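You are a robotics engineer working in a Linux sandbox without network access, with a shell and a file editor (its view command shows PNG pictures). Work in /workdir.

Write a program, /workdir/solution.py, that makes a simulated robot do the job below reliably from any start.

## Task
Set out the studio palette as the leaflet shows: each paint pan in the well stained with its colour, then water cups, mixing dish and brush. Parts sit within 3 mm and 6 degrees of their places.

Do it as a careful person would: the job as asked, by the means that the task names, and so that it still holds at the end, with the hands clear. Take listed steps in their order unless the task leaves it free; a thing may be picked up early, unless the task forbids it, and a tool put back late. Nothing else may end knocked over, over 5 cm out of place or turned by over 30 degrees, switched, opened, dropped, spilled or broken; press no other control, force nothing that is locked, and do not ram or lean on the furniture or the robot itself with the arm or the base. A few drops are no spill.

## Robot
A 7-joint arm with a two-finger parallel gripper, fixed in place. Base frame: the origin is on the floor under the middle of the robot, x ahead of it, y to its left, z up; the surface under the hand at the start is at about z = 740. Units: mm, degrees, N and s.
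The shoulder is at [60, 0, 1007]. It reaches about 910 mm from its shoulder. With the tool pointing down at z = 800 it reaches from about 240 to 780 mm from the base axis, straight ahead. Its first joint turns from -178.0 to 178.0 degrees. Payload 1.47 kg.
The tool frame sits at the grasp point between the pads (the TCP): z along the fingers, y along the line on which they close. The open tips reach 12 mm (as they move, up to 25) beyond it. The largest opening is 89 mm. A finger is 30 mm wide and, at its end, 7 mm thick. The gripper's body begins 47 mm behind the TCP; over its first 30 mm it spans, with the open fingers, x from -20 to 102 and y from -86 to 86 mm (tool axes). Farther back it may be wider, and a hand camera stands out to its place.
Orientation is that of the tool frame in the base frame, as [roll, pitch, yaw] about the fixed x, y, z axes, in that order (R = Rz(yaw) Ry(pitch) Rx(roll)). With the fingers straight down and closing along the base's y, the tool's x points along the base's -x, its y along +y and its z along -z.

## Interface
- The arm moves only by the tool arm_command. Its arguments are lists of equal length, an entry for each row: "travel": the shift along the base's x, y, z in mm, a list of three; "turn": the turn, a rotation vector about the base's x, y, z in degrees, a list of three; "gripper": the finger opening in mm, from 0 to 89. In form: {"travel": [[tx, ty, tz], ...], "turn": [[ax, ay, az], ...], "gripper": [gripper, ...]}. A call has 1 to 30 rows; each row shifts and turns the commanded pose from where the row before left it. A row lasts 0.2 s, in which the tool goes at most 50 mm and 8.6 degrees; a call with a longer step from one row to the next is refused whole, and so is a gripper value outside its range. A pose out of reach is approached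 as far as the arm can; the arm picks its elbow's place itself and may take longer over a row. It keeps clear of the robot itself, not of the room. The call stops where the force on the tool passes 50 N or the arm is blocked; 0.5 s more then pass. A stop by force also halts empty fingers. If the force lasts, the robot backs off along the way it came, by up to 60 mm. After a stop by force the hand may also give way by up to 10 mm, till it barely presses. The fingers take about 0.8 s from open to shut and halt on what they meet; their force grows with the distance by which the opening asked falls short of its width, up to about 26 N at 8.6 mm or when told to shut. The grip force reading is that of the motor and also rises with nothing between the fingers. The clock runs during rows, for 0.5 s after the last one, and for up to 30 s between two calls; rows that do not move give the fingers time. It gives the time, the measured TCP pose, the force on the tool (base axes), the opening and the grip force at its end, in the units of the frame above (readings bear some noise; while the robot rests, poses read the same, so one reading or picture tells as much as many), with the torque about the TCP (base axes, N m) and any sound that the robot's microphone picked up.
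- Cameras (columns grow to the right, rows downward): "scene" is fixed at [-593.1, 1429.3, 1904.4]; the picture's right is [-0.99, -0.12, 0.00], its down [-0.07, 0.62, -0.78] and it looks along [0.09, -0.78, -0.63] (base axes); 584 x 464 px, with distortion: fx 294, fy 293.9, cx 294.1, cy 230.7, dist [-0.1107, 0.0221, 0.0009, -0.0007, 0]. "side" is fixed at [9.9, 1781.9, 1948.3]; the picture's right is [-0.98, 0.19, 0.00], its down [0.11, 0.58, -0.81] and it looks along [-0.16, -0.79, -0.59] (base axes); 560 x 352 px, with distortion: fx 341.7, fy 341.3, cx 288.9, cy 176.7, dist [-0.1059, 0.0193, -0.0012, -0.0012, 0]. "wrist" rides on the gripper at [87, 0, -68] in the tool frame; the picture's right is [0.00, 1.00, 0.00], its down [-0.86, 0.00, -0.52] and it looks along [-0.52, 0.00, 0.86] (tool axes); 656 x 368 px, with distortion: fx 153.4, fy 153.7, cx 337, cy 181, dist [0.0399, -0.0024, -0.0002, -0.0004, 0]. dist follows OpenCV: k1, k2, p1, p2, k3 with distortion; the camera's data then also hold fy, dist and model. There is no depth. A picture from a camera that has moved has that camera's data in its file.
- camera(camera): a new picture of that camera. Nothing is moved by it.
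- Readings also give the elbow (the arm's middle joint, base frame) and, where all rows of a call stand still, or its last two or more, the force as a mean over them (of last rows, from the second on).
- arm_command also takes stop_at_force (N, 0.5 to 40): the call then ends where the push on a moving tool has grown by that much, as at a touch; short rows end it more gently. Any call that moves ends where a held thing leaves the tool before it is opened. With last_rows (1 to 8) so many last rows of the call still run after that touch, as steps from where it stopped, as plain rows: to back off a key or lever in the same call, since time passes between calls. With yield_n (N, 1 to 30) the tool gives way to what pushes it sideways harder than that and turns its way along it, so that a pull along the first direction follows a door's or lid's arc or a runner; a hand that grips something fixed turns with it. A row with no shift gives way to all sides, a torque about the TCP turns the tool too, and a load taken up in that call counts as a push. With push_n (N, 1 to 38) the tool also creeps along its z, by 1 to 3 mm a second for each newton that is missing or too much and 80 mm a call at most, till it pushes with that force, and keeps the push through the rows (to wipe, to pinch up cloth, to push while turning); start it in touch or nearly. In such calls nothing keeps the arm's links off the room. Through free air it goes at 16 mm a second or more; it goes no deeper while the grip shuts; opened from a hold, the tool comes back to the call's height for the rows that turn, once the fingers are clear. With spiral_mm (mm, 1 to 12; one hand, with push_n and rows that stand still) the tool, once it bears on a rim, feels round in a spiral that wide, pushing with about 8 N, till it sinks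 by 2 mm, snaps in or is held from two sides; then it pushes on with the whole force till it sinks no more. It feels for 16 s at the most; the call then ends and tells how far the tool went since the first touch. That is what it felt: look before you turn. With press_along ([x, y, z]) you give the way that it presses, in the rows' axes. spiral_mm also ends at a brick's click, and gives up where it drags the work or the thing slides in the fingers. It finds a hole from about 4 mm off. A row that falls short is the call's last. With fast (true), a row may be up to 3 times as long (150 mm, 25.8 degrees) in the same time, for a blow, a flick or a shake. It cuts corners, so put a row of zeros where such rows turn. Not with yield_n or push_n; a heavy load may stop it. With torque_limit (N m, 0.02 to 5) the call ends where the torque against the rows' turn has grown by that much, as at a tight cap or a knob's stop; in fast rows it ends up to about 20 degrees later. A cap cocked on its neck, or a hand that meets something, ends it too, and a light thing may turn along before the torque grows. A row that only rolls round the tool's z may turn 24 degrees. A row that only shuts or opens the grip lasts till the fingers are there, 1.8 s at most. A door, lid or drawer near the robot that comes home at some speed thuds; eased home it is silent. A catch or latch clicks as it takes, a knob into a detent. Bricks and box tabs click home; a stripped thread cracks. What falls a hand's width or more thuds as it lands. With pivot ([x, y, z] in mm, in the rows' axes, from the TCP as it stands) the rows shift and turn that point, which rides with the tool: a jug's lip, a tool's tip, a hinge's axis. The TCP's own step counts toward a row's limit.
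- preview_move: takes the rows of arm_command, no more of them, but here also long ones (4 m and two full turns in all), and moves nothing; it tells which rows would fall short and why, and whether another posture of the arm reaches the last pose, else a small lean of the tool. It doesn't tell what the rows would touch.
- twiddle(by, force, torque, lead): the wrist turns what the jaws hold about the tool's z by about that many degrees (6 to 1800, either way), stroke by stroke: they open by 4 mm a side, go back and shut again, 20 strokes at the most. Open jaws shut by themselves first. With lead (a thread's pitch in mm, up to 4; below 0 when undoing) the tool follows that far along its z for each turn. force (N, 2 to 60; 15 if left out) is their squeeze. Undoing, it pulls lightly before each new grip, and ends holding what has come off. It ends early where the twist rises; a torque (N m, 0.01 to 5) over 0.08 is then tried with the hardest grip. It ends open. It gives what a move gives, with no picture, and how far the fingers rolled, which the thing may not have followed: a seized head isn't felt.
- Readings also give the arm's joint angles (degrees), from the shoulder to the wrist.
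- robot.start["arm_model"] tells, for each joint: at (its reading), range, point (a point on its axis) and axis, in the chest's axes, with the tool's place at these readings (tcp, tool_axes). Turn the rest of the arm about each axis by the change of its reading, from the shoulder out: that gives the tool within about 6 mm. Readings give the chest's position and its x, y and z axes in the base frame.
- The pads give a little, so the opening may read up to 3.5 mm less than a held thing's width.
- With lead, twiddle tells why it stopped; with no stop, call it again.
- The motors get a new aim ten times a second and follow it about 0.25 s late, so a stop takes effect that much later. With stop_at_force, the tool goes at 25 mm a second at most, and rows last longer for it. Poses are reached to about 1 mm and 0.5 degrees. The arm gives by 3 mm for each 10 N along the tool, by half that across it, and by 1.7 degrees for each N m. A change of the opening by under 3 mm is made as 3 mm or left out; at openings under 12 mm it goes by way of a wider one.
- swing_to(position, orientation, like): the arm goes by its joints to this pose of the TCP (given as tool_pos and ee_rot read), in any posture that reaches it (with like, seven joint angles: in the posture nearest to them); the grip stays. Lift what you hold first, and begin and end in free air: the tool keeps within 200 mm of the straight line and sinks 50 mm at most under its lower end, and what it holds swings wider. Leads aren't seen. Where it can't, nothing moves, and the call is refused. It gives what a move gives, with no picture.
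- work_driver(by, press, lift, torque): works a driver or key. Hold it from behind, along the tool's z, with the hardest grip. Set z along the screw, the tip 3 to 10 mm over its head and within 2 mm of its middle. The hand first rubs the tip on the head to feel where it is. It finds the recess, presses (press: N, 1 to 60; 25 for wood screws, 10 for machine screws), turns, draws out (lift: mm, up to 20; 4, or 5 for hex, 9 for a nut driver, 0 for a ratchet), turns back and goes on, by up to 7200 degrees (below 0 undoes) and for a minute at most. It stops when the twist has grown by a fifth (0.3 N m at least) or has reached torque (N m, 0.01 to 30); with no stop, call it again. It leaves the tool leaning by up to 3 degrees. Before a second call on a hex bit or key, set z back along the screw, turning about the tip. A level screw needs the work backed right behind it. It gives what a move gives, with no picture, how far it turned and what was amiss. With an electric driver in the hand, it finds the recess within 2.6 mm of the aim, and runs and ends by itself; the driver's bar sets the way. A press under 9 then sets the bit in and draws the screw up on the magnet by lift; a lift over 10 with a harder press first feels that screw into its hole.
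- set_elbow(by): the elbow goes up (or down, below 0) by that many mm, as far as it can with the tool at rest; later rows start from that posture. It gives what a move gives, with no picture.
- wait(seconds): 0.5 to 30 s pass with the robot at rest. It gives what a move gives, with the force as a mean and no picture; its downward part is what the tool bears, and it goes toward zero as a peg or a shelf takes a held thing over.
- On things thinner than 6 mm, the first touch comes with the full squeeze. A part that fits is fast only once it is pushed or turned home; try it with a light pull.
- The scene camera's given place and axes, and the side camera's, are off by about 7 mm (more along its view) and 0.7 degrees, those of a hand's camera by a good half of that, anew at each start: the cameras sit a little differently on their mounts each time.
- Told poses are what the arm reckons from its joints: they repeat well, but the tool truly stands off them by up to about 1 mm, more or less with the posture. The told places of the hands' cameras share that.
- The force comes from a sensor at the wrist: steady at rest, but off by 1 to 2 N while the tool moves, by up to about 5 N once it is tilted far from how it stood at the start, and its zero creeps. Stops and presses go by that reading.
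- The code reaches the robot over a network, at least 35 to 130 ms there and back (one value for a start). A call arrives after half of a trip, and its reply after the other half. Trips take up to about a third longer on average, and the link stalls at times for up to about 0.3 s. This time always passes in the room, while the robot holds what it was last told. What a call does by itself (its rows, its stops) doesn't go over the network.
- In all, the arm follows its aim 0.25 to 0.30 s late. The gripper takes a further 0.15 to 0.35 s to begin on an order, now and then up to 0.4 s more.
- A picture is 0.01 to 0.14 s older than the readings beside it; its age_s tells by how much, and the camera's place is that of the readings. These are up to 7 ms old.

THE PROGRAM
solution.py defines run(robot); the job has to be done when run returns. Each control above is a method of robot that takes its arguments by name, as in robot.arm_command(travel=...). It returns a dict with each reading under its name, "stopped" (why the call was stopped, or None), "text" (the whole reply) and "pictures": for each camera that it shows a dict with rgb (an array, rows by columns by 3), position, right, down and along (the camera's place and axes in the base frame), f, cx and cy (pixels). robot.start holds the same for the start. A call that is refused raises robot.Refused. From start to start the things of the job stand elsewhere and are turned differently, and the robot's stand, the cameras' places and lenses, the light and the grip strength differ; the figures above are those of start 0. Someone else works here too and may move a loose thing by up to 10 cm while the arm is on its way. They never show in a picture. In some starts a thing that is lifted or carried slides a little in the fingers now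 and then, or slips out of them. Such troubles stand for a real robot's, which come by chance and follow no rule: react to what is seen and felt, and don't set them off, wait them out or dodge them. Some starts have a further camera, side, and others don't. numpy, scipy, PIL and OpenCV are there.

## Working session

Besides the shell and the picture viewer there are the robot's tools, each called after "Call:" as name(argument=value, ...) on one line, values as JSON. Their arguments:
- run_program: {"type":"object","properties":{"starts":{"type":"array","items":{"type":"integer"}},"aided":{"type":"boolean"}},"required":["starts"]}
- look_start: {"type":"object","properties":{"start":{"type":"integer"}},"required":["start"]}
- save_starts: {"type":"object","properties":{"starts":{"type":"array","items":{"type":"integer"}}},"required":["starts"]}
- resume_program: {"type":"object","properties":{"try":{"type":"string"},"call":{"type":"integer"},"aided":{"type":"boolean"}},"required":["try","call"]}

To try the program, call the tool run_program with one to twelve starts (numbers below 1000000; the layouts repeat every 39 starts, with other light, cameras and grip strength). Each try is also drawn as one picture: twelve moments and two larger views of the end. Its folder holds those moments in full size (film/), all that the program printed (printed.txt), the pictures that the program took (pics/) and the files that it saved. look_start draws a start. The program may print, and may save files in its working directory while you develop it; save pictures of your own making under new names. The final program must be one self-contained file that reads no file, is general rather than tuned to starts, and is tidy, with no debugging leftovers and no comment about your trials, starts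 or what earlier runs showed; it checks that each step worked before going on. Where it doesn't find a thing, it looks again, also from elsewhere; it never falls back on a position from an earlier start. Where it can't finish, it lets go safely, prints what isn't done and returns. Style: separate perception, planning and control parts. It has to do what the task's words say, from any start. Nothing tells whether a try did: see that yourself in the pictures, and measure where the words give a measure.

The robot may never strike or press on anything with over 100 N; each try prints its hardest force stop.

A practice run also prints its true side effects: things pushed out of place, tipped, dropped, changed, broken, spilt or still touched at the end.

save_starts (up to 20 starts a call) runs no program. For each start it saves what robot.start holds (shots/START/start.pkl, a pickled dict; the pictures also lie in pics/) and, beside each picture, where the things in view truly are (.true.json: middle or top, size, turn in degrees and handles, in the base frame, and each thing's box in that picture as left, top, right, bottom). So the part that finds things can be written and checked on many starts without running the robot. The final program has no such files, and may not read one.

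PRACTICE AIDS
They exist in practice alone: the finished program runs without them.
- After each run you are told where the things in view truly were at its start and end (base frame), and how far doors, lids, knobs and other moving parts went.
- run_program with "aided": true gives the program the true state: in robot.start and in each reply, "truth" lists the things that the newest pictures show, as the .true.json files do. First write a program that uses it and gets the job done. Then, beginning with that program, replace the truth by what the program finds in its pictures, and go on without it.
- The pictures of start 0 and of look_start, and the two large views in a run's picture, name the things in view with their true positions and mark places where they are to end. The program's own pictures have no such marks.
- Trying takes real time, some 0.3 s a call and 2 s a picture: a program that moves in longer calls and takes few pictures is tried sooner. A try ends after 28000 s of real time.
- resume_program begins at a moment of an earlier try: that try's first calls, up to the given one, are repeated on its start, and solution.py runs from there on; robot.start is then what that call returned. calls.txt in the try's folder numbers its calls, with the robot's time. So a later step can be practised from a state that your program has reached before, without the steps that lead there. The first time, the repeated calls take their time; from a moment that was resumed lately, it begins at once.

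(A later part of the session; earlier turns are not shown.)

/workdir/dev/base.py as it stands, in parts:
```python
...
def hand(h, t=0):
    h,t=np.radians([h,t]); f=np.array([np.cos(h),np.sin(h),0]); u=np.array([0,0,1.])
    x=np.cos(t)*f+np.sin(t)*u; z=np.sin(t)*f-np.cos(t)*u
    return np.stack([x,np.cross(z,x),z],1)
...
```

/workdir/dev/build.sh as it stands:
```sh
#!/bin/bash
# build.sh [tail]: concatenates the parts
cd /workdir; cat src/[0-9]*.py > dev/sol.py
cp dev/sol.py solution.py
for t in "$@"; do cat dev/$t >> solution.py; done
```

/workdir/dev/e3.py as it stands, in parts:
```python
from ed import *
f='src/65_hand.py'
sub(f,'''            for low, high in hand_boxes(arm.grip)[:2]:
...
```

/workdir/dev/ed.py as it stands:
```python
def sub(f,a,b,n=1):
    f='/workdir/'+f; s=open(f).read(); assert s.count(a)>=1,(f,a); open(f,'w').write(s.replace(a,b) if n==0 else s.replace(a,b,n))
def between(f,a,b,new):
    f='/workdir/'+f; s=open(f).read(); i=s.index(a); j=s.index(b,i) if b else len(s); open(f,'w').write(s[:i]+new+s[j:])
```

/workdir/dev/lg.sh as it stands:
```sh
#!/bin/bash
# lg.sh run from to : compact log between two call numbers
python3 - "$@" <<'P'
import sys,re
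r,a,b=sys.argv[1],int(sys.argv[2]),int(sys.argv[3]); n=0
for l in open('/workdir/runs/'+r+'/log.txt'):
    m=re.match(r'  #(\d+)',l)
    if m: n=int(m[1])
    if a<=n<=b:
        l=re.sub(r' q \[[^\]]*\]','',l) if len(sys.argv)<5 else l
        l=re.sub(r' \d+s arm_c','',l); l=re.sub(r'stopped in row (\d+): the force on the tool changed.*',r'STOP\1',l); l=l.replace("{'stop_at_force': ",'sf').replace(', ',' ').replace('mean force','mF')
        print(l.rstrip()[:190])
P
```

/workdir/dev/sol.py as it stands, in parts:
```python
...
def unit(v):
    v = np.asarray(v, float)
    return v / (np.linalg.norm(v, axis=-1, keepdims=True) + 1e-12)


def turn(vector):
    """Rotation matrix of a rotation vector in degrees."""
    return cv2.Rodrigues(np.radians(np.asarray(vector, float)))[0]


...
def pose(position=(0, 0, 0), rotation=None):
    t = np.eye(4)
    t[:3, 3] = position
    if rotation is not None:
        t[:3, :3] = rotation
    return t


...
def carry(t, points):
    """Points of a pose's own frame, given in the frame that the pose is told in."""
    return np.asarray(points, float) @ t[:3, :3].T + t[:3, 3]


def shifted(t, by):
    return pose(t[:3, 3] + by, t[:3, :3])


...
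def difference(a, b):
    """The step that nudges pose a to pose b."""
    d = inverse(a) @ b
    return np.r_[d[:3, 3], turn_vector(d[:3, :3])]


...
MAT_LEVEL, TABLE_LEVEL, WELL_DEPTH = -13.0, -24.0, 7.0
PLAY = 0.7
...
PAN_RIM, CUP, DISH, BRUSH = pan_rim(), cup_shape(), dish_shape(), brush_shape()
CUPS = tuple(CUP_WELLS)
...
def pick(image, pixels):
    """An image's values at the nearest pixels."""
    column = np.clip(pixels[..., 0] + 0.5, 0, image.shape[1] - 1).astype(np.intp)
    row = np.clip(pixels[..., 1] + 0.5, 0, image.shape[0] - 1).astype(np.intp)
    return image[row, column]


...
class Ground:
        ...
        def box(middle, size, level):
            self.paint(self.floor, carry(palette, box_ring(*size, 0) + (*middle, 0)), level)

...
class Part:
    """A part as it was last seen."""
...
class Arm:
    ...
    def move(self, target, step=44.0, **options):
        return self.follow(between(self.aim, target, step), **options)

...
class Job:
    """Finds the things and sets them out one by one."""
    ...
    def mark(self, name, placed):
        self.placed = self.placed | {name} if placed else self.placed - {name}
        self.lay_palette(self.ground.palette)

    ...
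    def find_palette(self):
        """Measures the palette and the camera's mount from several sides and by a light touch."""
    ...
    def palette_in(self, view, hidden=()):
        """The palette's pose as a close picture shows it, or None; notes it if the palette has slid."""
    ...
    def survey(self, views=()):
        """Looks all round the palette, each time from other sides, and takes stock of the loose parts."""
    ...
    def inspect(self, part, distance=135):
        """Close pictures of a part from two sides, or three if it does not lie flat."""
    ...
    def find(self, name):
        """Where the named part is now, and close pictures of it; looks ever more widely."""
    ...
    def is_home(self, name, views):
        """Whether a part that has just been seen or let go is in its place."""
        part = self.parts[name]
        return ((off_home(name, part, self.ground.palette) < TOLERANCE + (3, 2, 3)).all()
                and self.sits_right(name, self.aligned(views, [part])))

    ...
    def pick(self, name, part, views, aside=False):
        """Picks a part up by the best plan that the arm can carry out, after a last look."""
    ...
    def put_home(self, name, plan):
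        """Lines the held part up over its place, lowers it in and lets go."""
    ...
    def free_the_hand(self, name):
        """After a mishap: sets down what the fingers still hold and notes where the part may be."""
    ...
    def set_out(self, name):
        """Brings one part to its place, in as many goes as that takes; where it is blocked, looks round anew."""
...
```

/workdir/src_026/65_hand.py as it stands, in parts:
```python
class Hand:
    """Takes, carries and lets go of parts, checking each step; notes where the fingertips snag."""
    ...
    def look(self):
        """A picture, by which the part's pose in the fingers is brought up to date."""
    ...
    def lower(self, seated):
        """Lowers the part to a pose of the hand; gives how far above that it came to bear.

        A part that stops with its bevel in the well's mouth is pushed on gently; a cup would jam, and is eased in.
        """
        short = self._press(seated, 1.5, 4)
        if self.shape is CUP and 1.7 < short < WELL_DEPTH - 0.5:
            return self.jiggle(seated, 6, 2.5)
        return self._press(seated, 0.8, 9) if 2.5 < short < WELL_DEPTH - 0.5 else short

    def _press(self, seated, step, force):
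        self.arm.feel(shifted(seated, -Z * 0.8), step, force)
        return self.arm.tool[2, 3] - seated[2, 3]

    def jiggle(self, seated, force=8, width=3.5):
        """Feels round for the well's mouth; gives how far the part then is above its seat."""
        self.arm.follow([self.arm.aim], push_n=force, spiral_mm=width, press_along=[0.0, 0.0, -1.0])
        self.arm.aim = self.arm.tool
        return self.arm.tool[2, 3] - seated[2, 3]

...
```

```bash
cd /workdir/dev && export OMP_NUM_THREADS=1 && cat v2.py; python3 v2.py '030_*'; ./lg.sh 030_start200 138 182 | cut -c1-170; ./lg.sh 030_start211 139 150 | cut -c1-170
```

```text
from data import *
import sys
ims=[]
for R in runs(sys.argv[1]):
    vs=[R.view(d) for d in R.raw[-4:]]; P=R.P
    v=best_views(vs,carry(P,(64,0,20)),1,True)[0]; ims.append(label(crop(v,carry(P,(64,0,15)),40,4)[0],R.name))
    g=level_grid(P,(-160,-140),(160,115),8,1.)[::-1]; v=best_views(vs,carry(P,(0,-114,10)),1)[0]
    im=np.clip(v.flattened(level_grid(P,(-120,-170),(120,70),10.9,.75)[::-1])[0],0,255).astype(np.uint8)[:,:,::-1]; ims.append(np.ascontiguousarray(im))
sheet(ims,4)
  #139 9  [512.7 147.8 813.7] [-179.8 -0.2 69.0] F [0.1 -0.3 -0.2] w 88.7 0.0
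  #140 shot 40 seek:blue
  #142 14  [507.1 165.7 814.0] [-179.7 0.0 -30.8] F [0.0 -0.4 0.0] w 88.7 0.0
  #143 shot 41 seek:blue
<<<<< confirmed <pan [333.9 -17.0 -5.0] tilt 0 yaw 92 s0.64> best <pan [333.9 -17.0 -5.0] tilt 0 yaw 92 s0.64>
<<<< look_closely [<pan [333.9 -17.0 -5.0] tilt 0 yaw 92 s0.64> [V V]]
<<< seek [<pan [333.9 -17.0 -5.0] tilt 0 yaw 92 s0.64> [V V]]
<<< is_home False
>>> pick [blue <pan [333.9 -17.0 -5.0] tilt 0 yaw 92 s0.64> [V V]] #143 521s
  #145 13  [517.5 159.6 818.0] [-179.9 -0.1 46.7] F [0.3 -0.1 0.1] w 47.2 0.1
    off [ 0.5 -1.1  0.4  0.1  0.1  0. ]
  #146 shot 42 pick:blue
>>>> take [<pan [333.9 -17.1 -5.0] tilt 0 yaw 91 s0.69> [0.0 0.0 25.6] 38.00] #146 524s
  #147 1  [517.6 159.6 811.8] [-180.0 -0.1 46.6] F [0.1 -0.3 0.1] w 47.2 0.1
  #148 8 sf4} [517.7 159.9 783.8] [-180.0 -0.1 46.6] F [0.1 -0.4 0.1] w 47.2 0.0
    off [ 0.9 -1.1  0.6  0.   0.1 -0. ]
  #149 1  [518.2 159.3 784.4] [-179.9 -0.1 46.6] F [0.0 -0.3 0.1] w 25.9 0.1 mF: [-0.05 -0.18 0.07]
!!!! take TROUBLE the part is not in the fingers
!!! pick TROUBLE the part is not in the fingers
!! bring_home TROUBLE the part is not in the fingers
>> free_the_hand [blue] #149 529s
  #150 1  [518.2 159.3 784.4] [-179.9 -0.1 46.6] F [-0.2 -0.2 0.0] w 47.2 0.1 mF: [-0.13 -0.15 0.09]
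  #151 3  [518.2 159.5 796.8] [-180.0 -0.1 46.6] F [0.0 -0.1 0.0] w 47.2 0.0
  #152 1  [517.7 159.8 818.2] [-180.0 -0.1 46.6] F [0.0 -0.3 -0.3] w 47.2 0.0
    off [ 0.5 -1.1  0.2  0.   0.1 -0. ]
<< free_the_hand None
>> bring_home [blue] #152 531s
<<< clear_the_way False
>>> seek [blue <pan [333.5 -17.2 -5.0] tilt 0 yaw 91 s0.00>] #152 531s
  #154 9  [514.5 174.3 861.8] [-179.9 0.2 104.1] F [0.2 -0.5 0.0] w 88.4 0.1
  #155 shot 43 seek:blue
  #157 12  [507.4 155.0 862.8] [-179.8 -15.0 19.0] F [-0.2 -0.2 0.1] w 88.4 0.0
  #158 shot 44 seek:blue
  #160 12  [525.0 144.3 861.3] [-179.9 -0.1 -66.2] F [0.2 -0.3 0.1] w 88.4 0.0
  #161 shot 45 seek:blue
<<<< candidates [<pan [325.1 34.3 -5.0] tilt 0 yaw 96 s0.65>]
>>>> look_closely [blue <pan [325.1 34.3 -5.0] tilt 0 yaw 96 s0.65>] #161 546s
  #163 6  [544.8 203.6 827.9] [179.9 0.1 -27.7] F [0.0 0.1 0.2] w 88.4 0.1
  #164 shot 46 seek:blue
  #166 14  [547.2 197.2 827.9] [-180.0 0.1 72.6] F [-0.1 -0.4 0.0] w 88.4 0.1
  #167 shot 47 seek:blue
<<<<< confirmed <pan [325.3 33.7 -5.0] tilt 0 yaw 96 s0.62> best <pan [325.3 33.7 -5.0] tilt 0 yaw 96 s0.62>
<<<< look_closely [<pan [325.3 33.7 -5.0] tilt 0 yaw 96 s0.62> [V V]]
<<< seek [<pan [325.3 33.7 -5.0] tilt 0 yaw 96 s0.62> [V V]]
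<<< is_home False
>>> pick [blue <pan [325.3 33.7 -5.0] tilt 0 yaw 96 s0.62> [V V]] #167 553s
  #169 5  [548.7 201.1 818.5] [180.0 0.1 51.5] F [-0.2 -0.7 0.1] w 46.8 0.0
    off [ 1.1  0.5 -0.1  0.  -0.1  0.1]
  #170 shot 48 pick:blue
>>>> take [<pan [325.3 33.8 -5.0] tilt 0 yaw 96 s0.64> [0.0 0.0 25.6] 38.00] #170 555s
  #171 1  [547.8 200.7 812.0] [180.0 0.1 51.5] F [0.0 -0.4 0.2] w 46.8 0.1
  #172 8 sf4} [547.9 200.9 784.5] [180.0 0.1 51.5] F [-0.2 -0.4 -0.1] w 46.8 0.1
  #173 1  [547.8 200.9 784.7] [180.0 0.1 51.5] F [-0.3 -0.2 0.5] w 38.0 23.1 mF: [-0.15 -0.33 0.34]
  #174 3  [548.2 200.7 804.9] [180.0 0.1 51.5] F [0.2 -0.4 -0.2] w 38.0 23.0
<<<< take None [-0.3 0.0 25.7]
<<< pick <plan 1.0 w38+9 tz[0.0 0.0 -1.0] home>
>>> put_home [blue <plan 1.0 w38+9 tz[0.0 0.0 -1.0] home>] #174 559s
  #176 14  [388.5 401.5 849.7] [179.9 0.1 117.1] F [0.3 -0.3 -0.2] w 25.6 0.0 stopped in row 11: the held thing left the tool; the commanded pose is now the measured one
!!! put_home TROUBLE the arm was stopped on its way
!! bring_home TROUBLE the arm was stopped on its way
>> free_the_hand [blue] #176 561s
  #177 1  [388.1 401.4 849.5] [179.9 0.1 117.1] F [-0.1 -0.5 0.1] w 46.8 0.1 mF: [0.02 -0.41 0.06]
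  #178 3  [388.6 401.7 862.0] [179.9 0.0 117.1] F [0.1 -0.3 0.1] w 46.8 0.0
  #179 1  [388.3 401.2 883.6] [179.9 0.1 117.1] F [-0.1 -0.6 0.2] w 46.8 0.1
<< free_the_hand None
>> bring_home [blue] #179 563s
<<< clear_the_way False
>>> seek [blue <pan [71.1 63.8 17.0] tilt 0 yaw 162 s0.00>] #179 563s
>>>> look_closely [blue <pan [71.1 63.8 17.0] tilt 0 yaw 162 s0.00>] #179 563s
  #181 3  [391.7 384.7 829.3] [180.0 0.1 100.5] F [-0.1 -0.2 0.3] w 88.7 0.1
    off [ 0.5 -0.1 -1.2  0.  -0.1  0.2]
  #182 shot 49 seek:blue
  #139 shot 39 seek:blue
<<<<< confirmed <pan [353.8 -58.8 -5.0] tilt 0 yaw 90 s0.72> best <pan [353.8 -58.8 -5.0] tilt 0 yaw 90 s0.72>
<<<< look_closely [<pan [353.8 -58.8 -5.0] tilt 0 yaw 90 s0.72> [V V]]
<<< seek [<pan [353.8 -58.8 -5.0] tilt 0 yaw 90 s0.72> [V V]]
<<< is_home False
>>> pick [blue <pan [353.8 -58.8 -5.0] tilt 0 yaw 90 s0.72> [V V]] #139 534s
  #141 14  [607.3 79.7 818.1] [180.0 0.2 44.9] F [-0.1 0.0 0.2] w 46.8 0.1
  #142 shot 40 pick:blue
>>>> take [<pan [354.1 -59.1 -5.0] tilt 0 yaw 90 s0.74> [0.0 0.0 25.6] 38.00] #142 539s
  #143 1  [607.9 79.9 812.7] [179.9 0.2 44.9] F [-0.3 0.0 -0.2] w 46.8 0.1
  #144 8 sf4} [607.7 79.8 785.2] [179.9 0.2 44.8] F [0.0 0.0 0.1] w 46.8 0.1
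  #145 1  [607.7 79.8 785.1] [179.9 0.2 44.8] F [-0.2 0.3 0.0] w 25.6 0.2 mF: [-0.2 0.1 -0.06]
!!!! take TROUBLE the part is not in the fingers
!!! pick TROUBLE the part is not in the fingers
!! bring_home TROUBLE the part is not in the fingers
>> free_the_hand [blue] #145 542s
  #146 1  [607.7 79.8 785.1] [179.9 0.2 44.8] F [-0.3 0.1 -0.1] w 46.8 0.1 mF: [-0.23 0.08 -0.02]
  #147 3  [607.7 79.9 797.0] [179.9 0.2 44.8] F [-0.2 0.2 -0.2] w 46.8 0.0
  #148 1  [606.8 80.0 818.5] [180.0 0.2 44.8] F [-0.3 0.0 -0.1] w 46.8 0.0
    off [-0.5 -1.   0.3  0.  -0.2 -0.1]
<< free_the_hand None
>> bring_home [blue] #148 543s
<<< clear_the_way False
>>> seek [blue <pan [353.9 -59.1 -5.0] tilt 0 yaw 90 s0.00>] #148 543s
  #150 8  [606.9 95.9 862.7] [179.9 -0.1 93.3] F [0.1 -0.8 0.4] w 88.4 0.1
```

View /workdir/view/a.png

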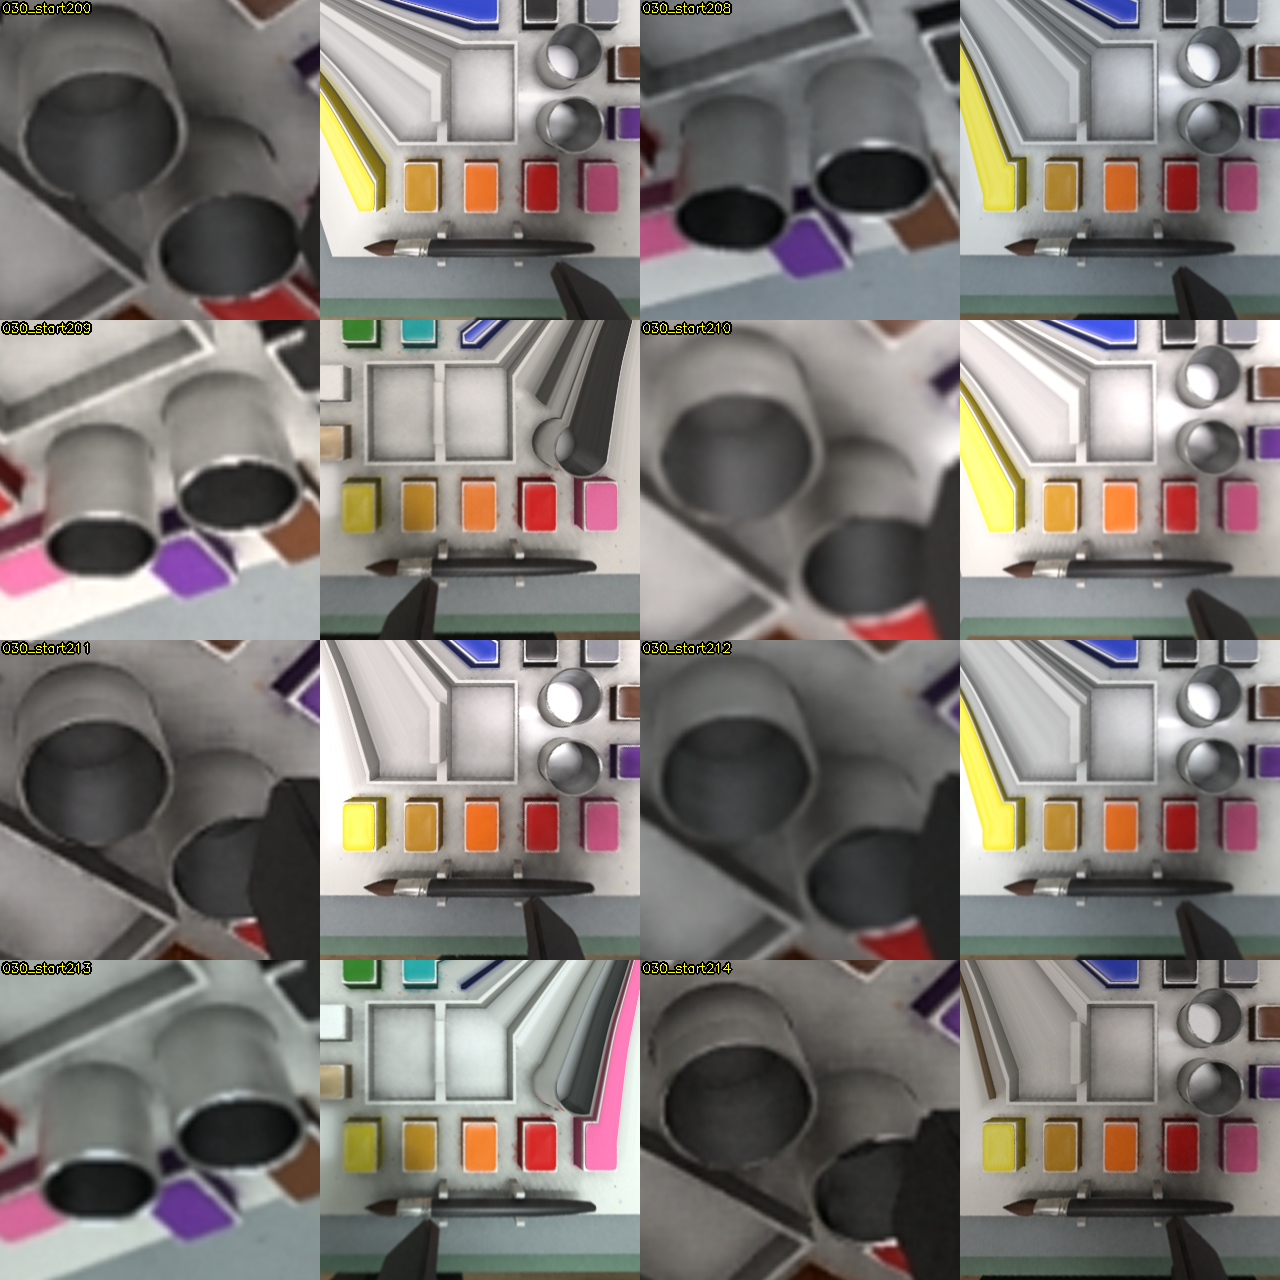

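Call:
run_program(starts=[215,216,217,218,219,220,221,222])

```text
start 215: the program ran to its end; ended at 720 s after 592 calls; force stops 0; side effects: none; picture: runs/031_start215/film.png
truly, at the start (base frame, mm): green paint pan middle [506.0, 206.0, 759.0], turned 131.0 degrees; teal paint pan middle [426.0, 91.0, 759.0], turned -52.0 degrees; blue paint pan middle [626.0, 124.0, 754.0], turned -140.0 degrees; black paint pan middle [144.0, 273.0, 748.0], turned 44.0 degrees; grey paint pan middle [530.0, 66.0, 759.0], turned 154.0 degrees; brown paint pan middle [73.0, 465.0, 759.0], turned -17.0 degrees; purple paint pan middle [75.0, 363.0, 757.0], turned 1.0 degrees; pink paint pan middle [301.0, 625.0, 759.0], turned -169.0 degrees; red paint pan middle [241.0, 228.0, 759.0], turned 45.0 degrees; orange paint pan middle [657.0, 299.0, 755.0], turned -84.0 degrees; gold paint pan middle [548.0, 162.0, 759.0], turned -168.0 degrees; yellow paint pan middle [57.0, 565.0, 759.0], turned -49.0 degrees; beige paint pan middle [101.0, 521.0, 759.0], turned -54.0 degrees; white paint pan middle [445.0, 225.0, 759.0], turned -149.0 degrees; mixing dish middle [180.0, 598.0, 766.0], turned -41.0 degrees; small water cup middle [523.0, 397.0, 768.0], turned 52.0 degrees
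truly, at the end (base frame, mm): green paint pan middle [315.0, 487.0, 765.0], turned 135.0 degrees; teal paint pan middle [347.0, 455.0, 765.0], turned -45.0 degrees; blue paint pan middle [380.0, 422.0, 765.0], turned -45.0 degrees; black paint pan middle [412.0, 390.0, 765.0], turned 135.0 degrees; grey paint pan middle [444.0, 357.0, 765.0], turned -46.0 degrees; brown paint pan middle [432.0, 301.0, 765.0], turned -135.0 degrees; purple paint pan middle [399.0, 268.0, 765.0], turned 45.0 degrees; pink paint pan middle [343.0, 255.0, 765.0], turned 135.0 degrees; red paint pan middle [311.0, 288.0, 765.0], turned -45.0 degrees; orange paint pan middle [278.0, 321.0, 765.0], turned -45.0 degrees; gold paint pan middle [246.0, 353.0, 765.0], turned 135.0 degrees; yellow paint pan middle [213.0, 386.0, 765.0], turned -45.0 degrees; beige paint pan middle [227.0, 441.0, 765.0], turned -135.0 degrees; white paint pan middle [259.0, 473.0, 765.0], turned -135.0 degrees; mixing dish middle [308.0, 393.0, 772.0], turned -45.0 degrees; small water cup middle [391.0, 343.0, 774.0], turned 156.0 degrees
The palette is set out.
1179s #592

start 216: the program ran to its end; ended at 852 s after 647 calls; force stops 0; side effects: none; picture: runs/031_start216/film.png
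truly, at the start (base frame, mm): green paint pan middle [702.0, 204.0, 755.0], turned 45.0 degrees; teal paint pan middle [528.0, 199.0, 759.0], turned 3.0 degrees; blue paint pan middle [611.0, 109.0, 754.0], turned -138.0 degrees; black paint pan middle [328.0, 727.0, 759.0], turned -10.0 degrees; grey paint pan middle [540.0, 117.0, 759.0], turned -46.0 degrees; brown paint pan middle [149.0, 463.0, 759.0], turned -158.0 degrees; purple paint pan middle [373.0, 677.0, 759.0], turned -94.0 degrees; pink paint pan middle [5.0, 586.0, 755.0], turned 67.0 degrees; red paint pan middle [607.0, 432.0, 759.0], turned 62.0 degrees; orange paint pan middle [392.0, 203.0, 759.0], turned -120.0 degrees; gold paint pan middle [630.0, 286.0, 759.0], turned -34.0 degrees; yellow paint pan middle [170.0, 728.0, 759.0], turned -20.0 degrees; beige paint pan middle [121.0, 672.0, 759.0], turned 18.0 degrees; white paint pan middle [559.0, 311.0, 759.0], turned -36.0 degrees; mixing dish middle [251.0, 668.0, 766.0], turned -41.0 degrees; small water cup middle [274.0, 316.0, 768.0], turned 83.0 degrees
truly, at the end (base frame, mm): green paint pan middle [386.0, 558.0, 765.0], turned 135.0 degrees; teal paint pan middle [418.0, 525.0, 765.0], turned -45.0 degrees; blue paint pan middle [451.0, 492.0, 765.0], turned -45.0 degrees; black paint pan middle [483.0, 460.0, 765.0], turned -45.0 degrees; grey paint pan middle [515.0, 427.0, 765.0], turned 135.0 degrees; brown paint pan middle [502.0, 372.0, 765.0], turned -135.0 degrees; purple paint pan middle [469.0, 339.0, 765.0], turned 45.0 degrees; pink paint pan middle [414.0, 326.0, 765.0], turned -45.0 degrees; red paint pan middle [381.0, 359.0, 765.0], turned 135.0 degrees; orange paint pan middle [349.0, 392.0, 765.0],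 turned -45.0 degrees; gold paint pan middle [316.0, 424.0, 765.0], turned -45.0 degrees; yellow paint pan middle [284.0, 457.0, 765.0], turned -45.0 degrees; beige paint pan middle [296.0, 512.0, 765.0], turned 45.0 degrees; white paint pan middle [330.0, 545.0, 765.0], turned 45.0 degrees; mixing dish middle [379.0, 463.0, 772.0], turned -45.0 degrees; small water cup middle [461.0, 414.0, 774.0], turned 143.0 degrees
The palette is set out.
1235s #647 pick:grey the part has moved #93; set_down:purple the arm was stopped on its way #315

start 217: the program ran to its end; ended at 772 s after 607 calls; force stops 0; side effects: none; picture: runs/031_start217/film.png
truly, at the start (base frame, mm): green paint pan middle [427.0, -455.0, 754.0], turned 46.0 degrees; teal paint pan middle [374.0, -320.0, 759.0], turned 123.0 degrees; blue paint pan middle [436.0, -391.0, 759.0], turned 10.0 degrees; black paint pan middle [286.0, 1.0, 759.0], turned 168.0 degrees; grey paint pan middle [315.0, -399.0, 759.0], turned -91.0 degrees; brown paint pan middle [317.0, 120.0, 759.0], turned -26.0 degrees; purple paint pan middle [416.0, 175.0, 759.0], turned 82.0 degrees; pink paint pan middle [271.0, 257.0, 759.0], turned 135.0 degrees; red paint pan middle [252.0, -439.0, 753.0], turned 7.0 degrees; orange paint pan middle [636.0, -301.0, 748.0], turned -2.0 degrees; gold paint pan middle [527.0, -362.0, 759.0], turned -170.0 degrees; yellow paint pan middle [412.0, 224.0, 759.0], turned 111.0 degrees; beige paint pan middle [471.0, 308.0, 756.0], turned 55.0 degrees; white paint pan middle [639.0, -242.0, 753.0], turned 3.0 degrees; mixing dish middle [500.0, 195.0, 766.0], turned -86.0 degrees; small water cup middle [541.0, -432.0, 768.0], turned 97.0 degrees
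truly, at the end (base frame, mm): green paint pan middle [518.0, 22.0, 765.0], turned 90.0 degrees; teal paint pan middle [517.0, -24.0, 765.0], turned 90.0 degrees; blue paint pan middle [517.0, -70.0, 765.0], turned -90.0 degrees; black paint pan middle [517.0, -116.0, 765.0], turned -90.0 degrees; grey paint pan middle [517.0, -162.0, 765.0], turned -90.0 degrees; brown paint pan middle [468.0, -192.0, 765.0], turned 0.0 degrees; purple paint pan middle [423.0, -192.0, 765.0], turned 0.0 degrees; pink paint pan middle [373.0, -162.0, 765.0], turned 90.0 degrees; red paint pan middle [373.0, -116.0, 765.0], turned 90.0 degrees; orange paint pan middle [374.0, -70.0, 765.0], turned 90.0 degrees; gold paint pan middle [373.0, -24.0, 765.0], turned -90.0 degrees; yellow paint pan middle [373.0, 22.0, 765.0], turned 90.0 degrees; beige paint pan middle [422.0, 53.0, 765.0], turned 0.0 degrees; white paint pan middle [468.0, 52.0, 765.0], turned 0.0 degrees; mixing dish middle [445.0, -40.0, 772.0], turned -90.0 degrees; small water cup middle [470.0, -134.0, 774.0], turned -158.0 degrees
The palette is set out.
1169s #607

start 218: the program ran to its end; ended at 802 s after 628 calls; force stops 0; side effects: none; picture: runs/031_start218/film.png
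truly, at the start (base frame, mm): green paint pan middle [595.0, 255.0, 759.0], turned -119.0 degrees; teal paint pan middle [555.0, 52.0, 753.0], turned -65.0 degrees; blue paint pan middle [644.0, 148.0, 755.0], turned -135.0 degrees; black paint pan middle [183.0, 315.0, 753.0], turned 49.0 degrees; grey paint pan middle [523.0, 180.0, 759.0], turned 67.0 degrees; brown paint pan middle [375.0, 654.0, 753.0], turned -135.0 degrees; purple paint pan middle [310.0, 697.0, 759.0], turned -50.0 degrees; pink paint pan middle [95.0, 517.0, 759.0], turned 85.0 degrees; red paint pan middle [655.0, 343.0, 759.0], turned -96.0 degrees; orange paint pan middle [482.0, 35.0, 759.0], turned 123.0 degrees; gold paint pan middle [687.0, 207.0, 759.0], turned 83.0 degrees; yellow paint pan middle [84.0, 662.0, 756.0], turned -104.0 degrees; beige paint pan middle [124.0, 609.0, 759.0], turned -68.0 degrees; white paint pan middle [604.0, 395.0, 759.0], turned -52.0 degrees; mixing dish middle [216.0, 633.0, 766.0], turned -41.0 degrees; small water cup middle [560.0, 473.0, 762.0], turned 47.0 degrees
truly, at the end (base frame, mm): green paint pan middle [350.0, 522.0, 765.0], turned 135.0 degrees; teal paint pan middle [382.0, 490.0, 765.0], turned -45.0 degrees; blue paint pan middle [416.0, 457.0, 765.0], turned -45.0 degrees; black paint pan middle [448.0, 425.0, 765.0], turned 135.0 degrees; grey paint pan middle [480.0, 392.0, 765.0], turned 135.0 degrees; brown paint pan middle [467.0, 336.0, 765.0], turned -135.0 degrees; purple paint pan middle [434.0, 304.0, 765.0], turned 44.0 degrees; pink paint pan middle [379.0, 291.0, 765.0], turned -45.0 degrees; red paint pan middle [346.0, 323.0, 765.0], turned -45.0 degrees; orange paint pan middle [313.0, 355.0, 765.0],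 turned -45.0 degrees; gold paint pan middle [281.0, 388.0, 765.0], turned 135.0 degrees; yellow paint pan middle [248.0, 420.0, 765.0], turned 135.0 degrees; beige paint pan middle [262.0, 476.0, 765.0], turned -135.0 degrees; white paint pan middle [294.0, 508.0, 765.0], turned 45.0 degrees; mixing dish middle [343.0, 427.0, 772.0], turned -45.0 degrees; small water cup middle [427.0, 378.0, 774.0], turned -28.0 degrees
The palette is set out.
1250s #628

start 219: the program ran to its end; ended at 895 s after 686 calls; force stops 0; side effects: none; picture: runs/031_start219/film.png
truly, at the start (base frame, mm): green paint pan middle [636.0, 253.0, 759.0], turned 162.0 degrees; teal paint pan middle [570.0, 133.0, 748.0], turned 142.0 degrees; blue paint pan middle [531.0, 185.0, 759.0], turned 135.0 degrees; black paint pan middle [102.0, 584.0, 759.0], turned 16.0 degrees; grey paint pan middle [472.0, 190.0, 759.0], turned 117.0 degrees; brown paint pan middle [262.0, 651.0, 759.0], turned 74.0 degrees; purple paint pan middle [93.0, 482.0, 756.0], turned -14.0 degrees; pink paint pan middle [27.0, 552.0, 757.0], turned -73.0 degrees; red paint pan middle [381.0, 187.0, 753.0], turned -130.0 degrees; orange paint pan middle [445.0, 288.0, 759.0], turned -43.0 degrees; gold paint pan middle [499.0, 252.0, 759.0], turned 58.0 degrees; yellow paint pan middle [87.0, 692.0, 759.0], turned -146.0 degrees; beige paint pan middle [136.0, 627.0, 759.0], turned -54.0 degrees; white paint pan middle [550.0, 373.0, 759.0], turned 94.0 degrees; mixing dish middle [182.0, 732.0, 766.0], turned -37.0 degrees; small water cup middle [620.0, 404.0, 768.0], turned 24.0 degrees
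truly, at the end (base frame, mm): green paint pan middle [350.0, 592.0, 765.0], turned 134.0 degrees; teal paint pan middle [383.0, 559.0, 765.0], turned 135.0 degrees; blue paint pan middle [415.0, 526.0, 765.0], turned -46.0 degrees; black paint pan middle [447.0, 493.0, 765.0], turned 135.0 degrees; grey paint pan middle [480.0, 460.0, 765.0], turned 134.0 degrees; brown paint pan middle [465.0, 405.0, 765.0], turned -135.0 degrees; purple paint pan middle [433.0, 372.0, 765.0], turned 44.0 degrees; pink paint pan middle [377.0, 360.0, 765.0], turned -45.0 degrees; red paint pan middle [344.0, 393.0, 765.0], turned 135.0 degrees; orange paint pan middle [312.0, 425.0, 765.0], turned -45.0 degrees; gold paint pan middle [280.0, 458.0, 765.0], turned 135.0 degrees; yellow paint pan middle [247.0, 491.0, 765.0], turned 135.0 degrees; beige paint pan middle [262.0, 546.0, 765.0], turned -136.0 degrees; white paint pan middle [295.0, 579.0, 765.0], turned 45.0 degrees; mixing dish middle [342.0, 497.0, 772.0], turned -46.0 degrees; small water cup middle [391.0, 413.0, 774.0], turned 75.0 degrees
The palette is set out.
1334s #686 take:green the fingers met something #207; survey missing [] #267; jiggled 0.0 #578

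start 220: the program ran to its end; ended at 941 s after 722 calls; force stops 0; side effects: none; picture: runs/031_start220/film.png
truly, at the start (base frame, mm): green paint pan middle [549.0, 73.0, 759.0], turned -41.0 degrees; teal paint pan middle [634.0, 17.0, 759.0], turned -168.0 degrees; blue paint pan middle [587.0, 115.0, 759.0], turned -124.0 degrees; black paint pan middle [146.0, 285.0, 755.0], turned 158.0 degrees; grey paint pan middle [512.0, 7.0, 759.0], turned 25.0 degrees; brown paint pan middle [96.0, 376.0, 759.0], turned 176.0 degrees; purple paint pan middle [380.0, 541.0, 759.0], turned 137.0 degrees; pink paint pan middle [30.0, 432.0, 759.0], turned 77.0 degrees; red paint pan middle [481.0, -68.0, 753.0], turned 162.0 degrees; orange paint pan middle [612.0, 313.0, 759.0], turned -110.0 degrees; gold paint pan middle [726.0, 87.0, 755.0], turned 55.0 degrees; yellow paint pan middle [110.0, 489.0, 759.0], turned -115.0 degrees; beige paint pan middle [172.0, 450.0, 759.0], turned -54.0 degrees; white paint pan middle [448.0, 47.0, 759.0], turned -142.0 degrees; mixing dish middle [238.0, 513.0, 766.0], turned 148.0 degrees; small water cup middle [506.0, 134.0, 768.0], turned -119.0 degrees
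truly, at the end (base frame, mm): green paint pan middle [385.0, 416.0, 765.0], turned -45.0 degrees; teal paint pan middle [418.0, 384.0, 765.0], turned 135.0 degrees; blue paint pan middle [450.0, 351.0, 765.0], turned 135.0 degrees; black paint pan middle [482.0, 319.0, 765.0], turned -45.0 degrees; grey paint pan middle [515.0, 286.0, 765.0], turned 135.0 degrees; brown paint pan middle [502.0, 230.0, 765.0], turned -135.0 degrees; purple paint pan middle [469.0, 199.0, 765.0], turned -135.0 degrees; pink paint pan middle [414.0, 185.0, 765.0], turned -45.0 degrees; red paint pan middle [381.0, 217.0, 765.0], turned -45.0 degrees; orange paint pan middle [349.0, 250.0, 765.0], turned -45.0 degrees; gold paint pan middle [317.0, 282.0, 765.0], turned 135.0 degrees; yellow paint pan middle [284.0, 315.0, 765.0], turned 135.0 degrees; beige paint pan middle [297.0, 371.0, 765.0], turned -135.0 degrees; white paint pan middle [330.0, 403.0, 765.0], turned -135.0 degrees; mixing dish middle [378.0, 321.0, 772.0], turned 135.0 degrees; small water cup middle [462.0, 272.0, 774.0], turned -29.0 degrees
The palette is set out.
1321s #722 put_home:grey the arm was stopped on its way #99; put_home:teal the arm was stopped on its way #205; put_home:green the arm was stopped on its way #263; put_home:purple the arm was stopped on its way #365

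start 221: the program ran to its end; ended at 809 s after 610 calls; force stops 0; side effects: none; picture: runs/031_start221/film.png
truly, at the start (base frame, mm): green paint pan middle [486.0, -342.0, 759.0], turned 54.0 degrees; teal paint pan middle [388.0, -275.0, 759.0], turned 12.0 degrees; blue paint pan middle [418.0, -354.0, 759.0], turned -3.0 degrees; black paint pan middle [278.0, -22.0, 759.0], turned -73.0 degrees; grey paint pan middle [481.0, -419.0, 748.0], turned -110.0 degrees; brown paint pan middle [274.0, 73.0, 759.0], turned 86.0 degrees; purple paint pan middle [592.0, 121.0, 759.0], turned -120.0 degrees; pink paint pan middle [307.0, 334.0, 759.0], turned 55.0 degrees; red paint pan middle [244.0, -162.0, 748.0], turned 4.0 degrees; orange paint pan middle [259.0, -325.0, 757.0], turned 54.0 degrees; gold paint pan middle [371.0, -389.0, 759.0], turned -152.0 degrees; yellow paint pan middle [489.0, 364.0, 754.0], turned -3.0 degrees; beige paint pan middle [386.0, 309.0, 759.0], turned -24.0 degrees; white paint pan middle [588.0, -162.0, 759.0], turned 46.0 degrees; mixing dish middle [500.0, 245.0, 766.0], turned -86.0 degrees; small water cup middle [482.0, -232.0, 768.0], turned -133.0 degrees
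truly, at the end (base frame, mm): green paint pan middle [517.0, 72.0, 765.0], turned 90.0 degrees; teal paint pan middle [517.0, 26.0, 765.0], turned -90.0 degrees; blue paint pan middle [517.0, -20.0, 765.0], turned -90.0 degrees; black paint pan middle [517.0, -66.0, 765.0], turned -90.0 degrees; grey paint pan middle [517.0, -112.0, 765.0], turned -90.0 degrees; brown paint pan middle [468.0, -142.0, 765.0], turned 0.0 degrees; purple paint pan middle [422.0, -142.0, 765.0], turned 0.0 degrees; pink paint pan middle [373.0, -112.0, 765.0], turned 90.0 degrees; red paint pan middle [373.0, -66.0, 765.0], turned -90.0 degrees; orange paint pan middle [373.0, -19.0, 765.0], turned 90.0 degrees; gold paint pan middle [373.0, 26.0, 765.0], turned -90.0 degrees; yellow paint pan middle [373.0, 72.0, 765.0], turned -90.0 degrees; beige paint pan middle [422.0, 102.0, 765.0], turned 0.0 degrees; white paint pan middle [468.0, 103.0, 765.0], turned 180.0 degrees; mixing dish middle [445.0, 10.0, 772.0], turned -90.0 degrees; small water cup middle [421.0, -84.0, 774.0], turned -73.0 degrees
The palette is set out.
1247s #610

start 222: the program ran to its end; ended at 666 s after 530 calls; force stops 0; side effects: none; picture: runs/031_start222/film.png
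truly, at the start (base frame, mm): green paint pan middle [479.0, 214.0, 759.0], turned -41.0 degrees; teal paint pan middle [426.0, 161.0, 759.0], turned -52.0 degrees; blue paint pan middle [575.0, 176.0, 759.0], turned 143.0 degrees; black paint pan middle [101.0, 438.0, 759.0], turned -51.0 degrees; grey paint pan middle [499.0, 112.0, 759.0], turned -161.0 degrees; brown paint pan middle [52.0, 496.0, 759.0], turned 20.0 degrees; purple paint pan middle [257.0, 681.0, 759.0], turned -56.0 degrees; pink paint pan middle [96.0, 550.0, 759.0], turned 137.0 degrees; red paint pan middle [588.0, 326.0, 759.0], turned 28.0 degrees; orange paint pan middle [294.0, 245.0, 759.0], turned 21.0 degrees; gold paint pan middle [582.0, 257.0, 759.0], turned 142.0 degrees; yellow paint pan middle [151.0, 651.0, 759.0], turned -83.0 degrees; beige paint pan middle [23.0, 646.0, 759.0], turned 132.0 degrees; white paint pan middle [634.0, 366.0, 759.0], turned -46.0 degrees; mixing dish middle [107.0, 733.0, 766.0], turned -127.0 degrees; small water cup middle [547.0, 460.0, 768.0], turned 69.0 degrees
truly, at the end (base frame, mm): green paint pan middle [315.0, 558.0, 765.0], turned -45.0 degrees; teal paint pan middle [348.0, 526.0, 765.0], turned -44.0 degrees; blue paint pan middle [380.0, 494.0, 765.0], turned -45.0 degrees; black paint pan middle [412.0, 461.0, 765.0], turned -45.0 degrees; grey paint pan middle [445.0, 428.0, 765.0], turned -45.0 degrees; brown paint pan middle [431.0, 372.0, 765.0], turned 45.0 degrees; purple paint pan middle [399.0, 340.0, 765.0], turned 45.0 degrees; pink paint pan middle [343.0, 327.0, 765.0], turned 135.0 degrees; red paint pan middle [311.0, 359.0, 765.0], turned -45.0 degrees; orange paint pan middle [278.0, 391.0, 765.0], turned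 135.0 degrees; gold paint pan middle [246.0, 424.0, 765.0], turned 135.0 degrees; yellow paint pan middle [213.0, 456.0, 765.0], turned -45.0 degrees; beige paint pan middle [226.0, 512.0, 765.0], turned 45.0 degrees; white paint pan middle [259.0, 544.0, 765.0], turned 45.0 degrees; mixing dish middle [308.0, 463.0, 772.0], turned 135.0 degrees; small water cup middle [390.0, 414.0, 774.0], turned 145.0 degrees
The palette is set out.
1130s #530
```

```bash
cd /workdir/dev && export OMP_NUM_THREADS=1 && python3 v2.py '031_*'; for s in "029_start201 545 553" "029_start205 489 496" "029_start205 512 519" "031_start219 575 582" "029_start206 554 561" "029_start206 577 584"; do echo "== $s"; ./lg.sh $s | grep -E "sf4|push_n|lay_pal|lower|jiggle|held" | sed -e "s/{'push_n.*-1.0\]}/SPIRAL/" | cut -c1-175; done
```

```text
== 029_start201 545 553
<<<< look V held [-0.1  0.  -0. ] p0.0 | firm 0.40 slid 0.38 [-0.2 -0.  -0. ] p0.9
  #548 11 sf4} [463.4 413.6 803.4] [-179.8 -0.3 119.6] F [-1.8 1.1 0.4] w 37.5 28.0 STOP11
  #549 1 SPIRAL [463.2 410.2 801.5] [179.6 -0.9 119.0] F [-0.3 -0.5 0.2] w 37.2 27.9 mF: [-2.18 0.5 5.39] the tool went since the first 
<<<<< jiggle 0.62
<<<< lower 0.62
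<<<< lay_palette None [ 1.6 -1.9  0.   0.   0.  -0.5]
<< lay_palette None [ 1.6 -1.9  0.   0.   0.  -0.5]
<< lay_palette None [ 1.6 -1.9  0.   0.   0.  -0.5]
== 029_start205 489 496
<<<< look V held [-0.5  0.  -0.1] p0.0 | firm 0.39 slid 0.43 [-0.3 -0.  -0.7] p0.6
  #491 11 sf4} [391.5 413.9 803.4] [179.9 -0.1 119.9] F [-0.9 0.5 -0.1] w 38.0 27.8 STOP11
  #492 1 SPIRAL [391.3 411.8 800.9] [179.5 -0.6 120.6] F [-0.6 -0.7 1.4] w 38.0 28.0 mF: [-1.29 -0.07 5.35] the tool went since the firs
<<<<< jiggle 0.27
<<<< lower 0.27
<<<< lay_palette None [ 1.3 -0.7  0.   0.   0.  -0.2]
<< lay_palette None [ 1.3 -0.7  0.   0.   0.  -0.2]
<< lay_palette None [ 1.3 -0.7  0.   0.   0.  -0.2]
== 029_start205 512 519
<<<< look V held [-0.3 -0.  -0.1] p-0.0 | firm 0.32 slid 0.32 [-0.1 -0.  -0.5] p-0.3
  #514 11 sf4} [358.5 378.7 795.9] [180.0 -0.1 59.8] F [-0.9 0.1 -0.1] w 37.2 28.0 STOP11
  #515 1 SPIRAL [357.5 376.8 793.4] [-179.8 -0.8 60.1] F [-1.1 0.2 0.8] w 37.2 27.6 mF: [-2.06 -0.81 5.31] the tool went since the first
<<<<< jiggle 0.17
<<<< lower 0.17
<< lay_palette None [ 1.3 -0.7  0.   0.   0.  -0.2]
== 031_start219 575 582
<<<< look V held [-0.1  0.  -0. ] p0.0 | firm 0.29 slid 0.31 [-0.  -0.1 -0.3] p-0.3
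  #577 11 sf4} [426.4 449.5 794.3] [179.9 -0.1 59.8] F [0.5 -0.2 -0.2] w 38.1 28.4 STOP11
  #578 1 SPIRAL [425.7 446.0 791.8] [-180.0 -0.7 59.9] F [-0.3 -2.1 1.6] w 38.1 27.8 mF: [-0.12 -1.03 5.32] the tool went since the firs
<<<<< jiggle 0.03
<<<< lower 0.03
<<<< lay_palette None [ 0.9 -1.9  0.   0.   0.  -0.5]
<< lay_palette None [ 0.9 -1.9  0.   0.   0.  -0.5]
<< lay_palette None [ 0.9 -1.9  0.   0.   0.  -0.5]
== 029_start206 554 561
<<<< look V held [-0.1  0.   0. ] p0.0 | firm 0.40 slid 0.41 [-0.2 -0.   0.2] p0.5
  #556 11 sf4} [499.5 371.6 802.6] [-179.8 -15.0 105.0] F [-0.8 0.3 -0.2] w 37.6 27.5 STOP11
  #557 1 SPIRAL [498.5 374.4 800.7] [179.8 -14.5 107.1] F [-0.5 0.0 -0.4] w 37.6 28.2 mF: [-1.59 0.98 5.05] the tool went since the firs
<<<<< jiggle 1.46
<<<< lower 1.46
<< lay_palette None [ 0.  -0.8  0.   0.   0.   0. ]
<< lay_palette None [ 0.  -0.8  0.   0.   0.   0. ]
== 029_start206 577 584
<<<< look V held [0.2 0.  0. ] p0.0 | firm 0.34 slid 0.36 [-0.   0.   0.5] p0.1
  #579 11 sf4} [464.1 344.7 803.9] [180.0 0.0 75.0] F [-0.3 -0.3 0.3] w 38.0 28.3 STOP11
  #580 1 SPIRAL [462.7 342.3 801.5] [179.8 -0.9 77.0] F [-0.5 0.1 -0.2] w 38.0 28.0 mF: [-0.41 0.41 5.25] the tool went since the first 
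<<<<< jiggle 0.81
<<<< lower 0.81
<< lay_palette None [ 0.  -0.8  0.   0.   0.   0. ]
```

View /workdir/view/a.png

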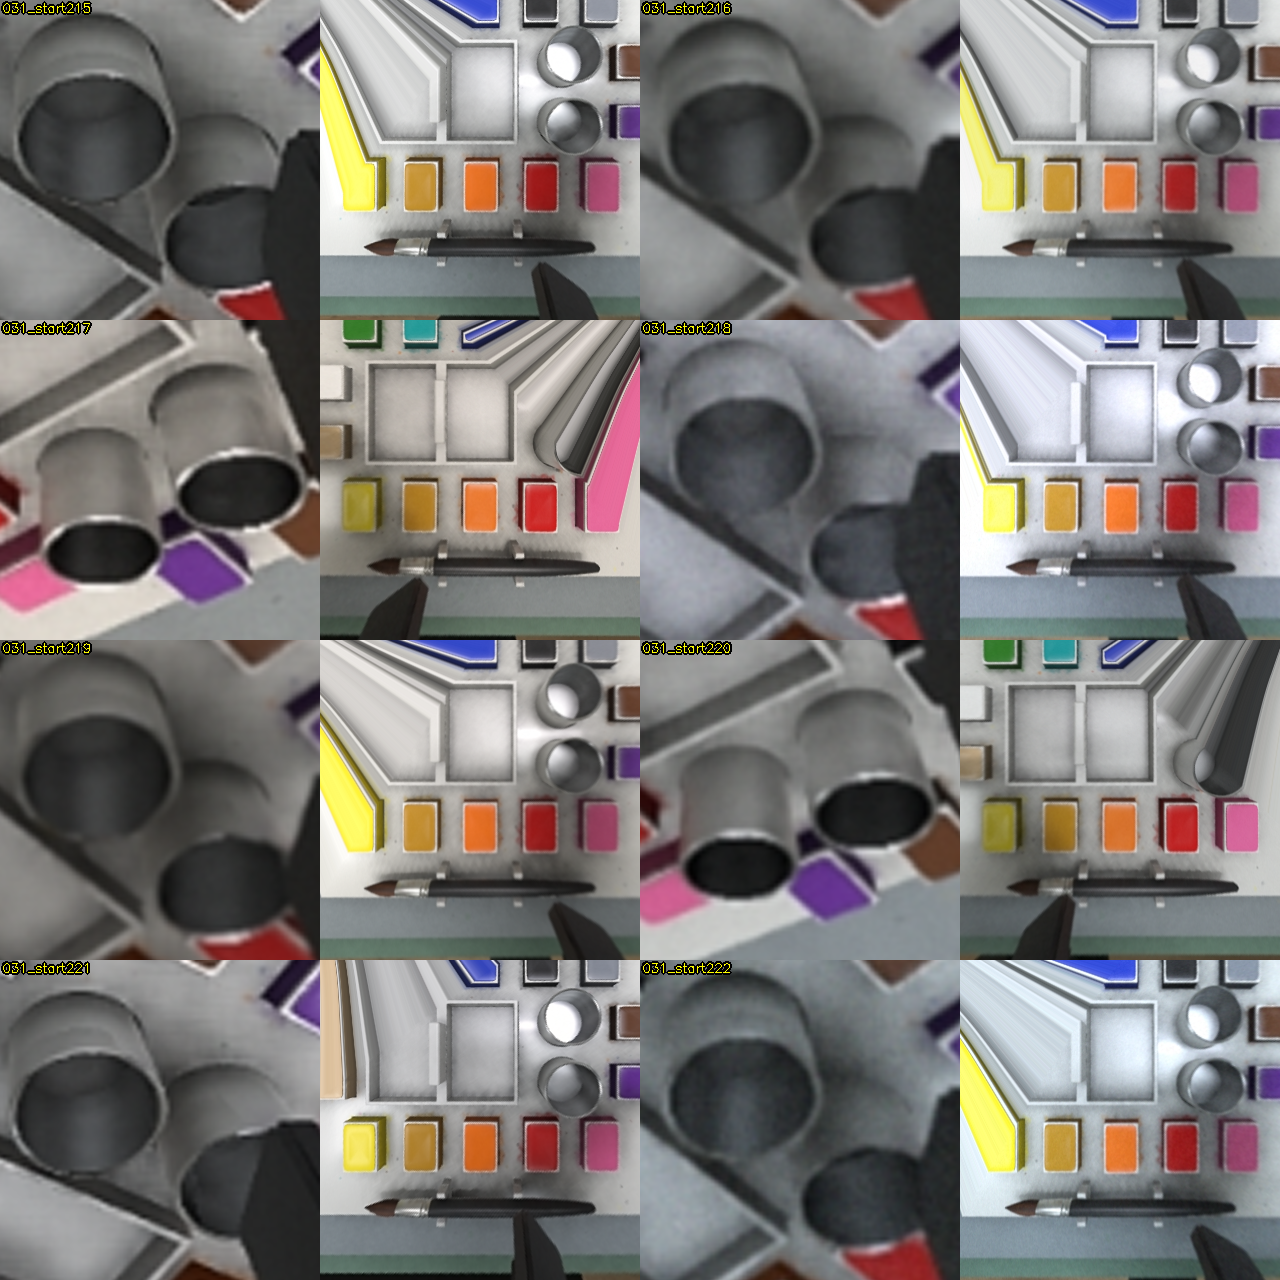

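```bash
cd /workdir/dev && export OMP_NUM_THREADS=1 && cp -r ../src ../src_031 && python3 - <<'E'
from ed import *
sub('src/65_hand.py','''            return self.jiggle(seated, 6, 2.5)
        return self._press(seated, 0.8, 9) if 2.5 < short < WELL_DEPTH - 0.5 else short
''','''            return self._ease_in(seated)
        return self._press(seated, 0.8, 9) if 2.5 < short < WELL_DEPTH - 0.5 else short

    def _ease_in(self, seated):
        """Works a cup down into its well; that drags the palette along, which it then draws back."""
        short = self.jiggle(seated, 6, 2.5)
        if short < 2:
            dragged = (self.arm.tool - seated)[:3, 3] * (1, 1, 0)
            self.arm.move(shifted(seated, Z * (short + 0.5) - unit(dragged) * PLAY), 1.0, stop_at_force=10)
        return short
''')
E
cat > cuptest.py <<'E'


def _work(self):
    rng = np.random.default_rng(1)
    self.survey(self.find_palette())
    lower = Hand.lower
    def off_lower(hand, seated):
        return lower(hand, shifted(seated, turn(Z * rng.uniform(0, 360)) @ X * 0.8))
    Hand.lower = off_lower
    ease = Hand._ease_in
    def told(hand, seated):
        jig = Hand.jiggle; box = []
        def j(h, *a):
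            r = jig(h, *a); box.append((h.arm.tool - seated)[:2, 3].round(1)); return r
        Hand.jiggle = j
        r = ease(hand, seated); Hand.jiggle = jig
        print('  eased %.1f' % r, box, (hand.arm.tool - seated)[:3, 3].round(1), hand.arm.force.round(1))
        return r
    Hand._ease_in = told
    def drift():
        vs = self.inspect(Part(BRUSH, pose(carry(self.ground.palette, (0, 0, 0)))), 100)
        ps = [p for p in (self.palette_in(v, [self.parts[c] for c in CUPS if c in self.parts]) for v in vs) if p is not None]
        d = np.mean([difference(self.ground.frame, p) for p in ps], 0)
        return np.r_[d[0] - np.radians(d[5]) * 24, d[1] + np.radians(d[5]) * 64, d[5]].round(1)
    print('drift', drift())
    name = CUPS[0]
    self.set_out(name); print('drift', drift())
    for k in range(6):
        self.mark(name, placed=False)
        try:
            part, views = self.find(name)
            plan = self.pick(name, part, views)
            self.arm.move(shifted(self.arm.aim, Z * 20))
            self.put_home(name, plan)
            print('home', self.is_home(name, [self.arm.look()]), 'drift', drift())
        except Trouble as e:
            print('trouble', e); self.free_the_hand(name)
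Job.work = _work
E
./build.sh log.py cuptest.py trace.py; cd .. && python3 -c "import solution"
```

```text
(no output)
```

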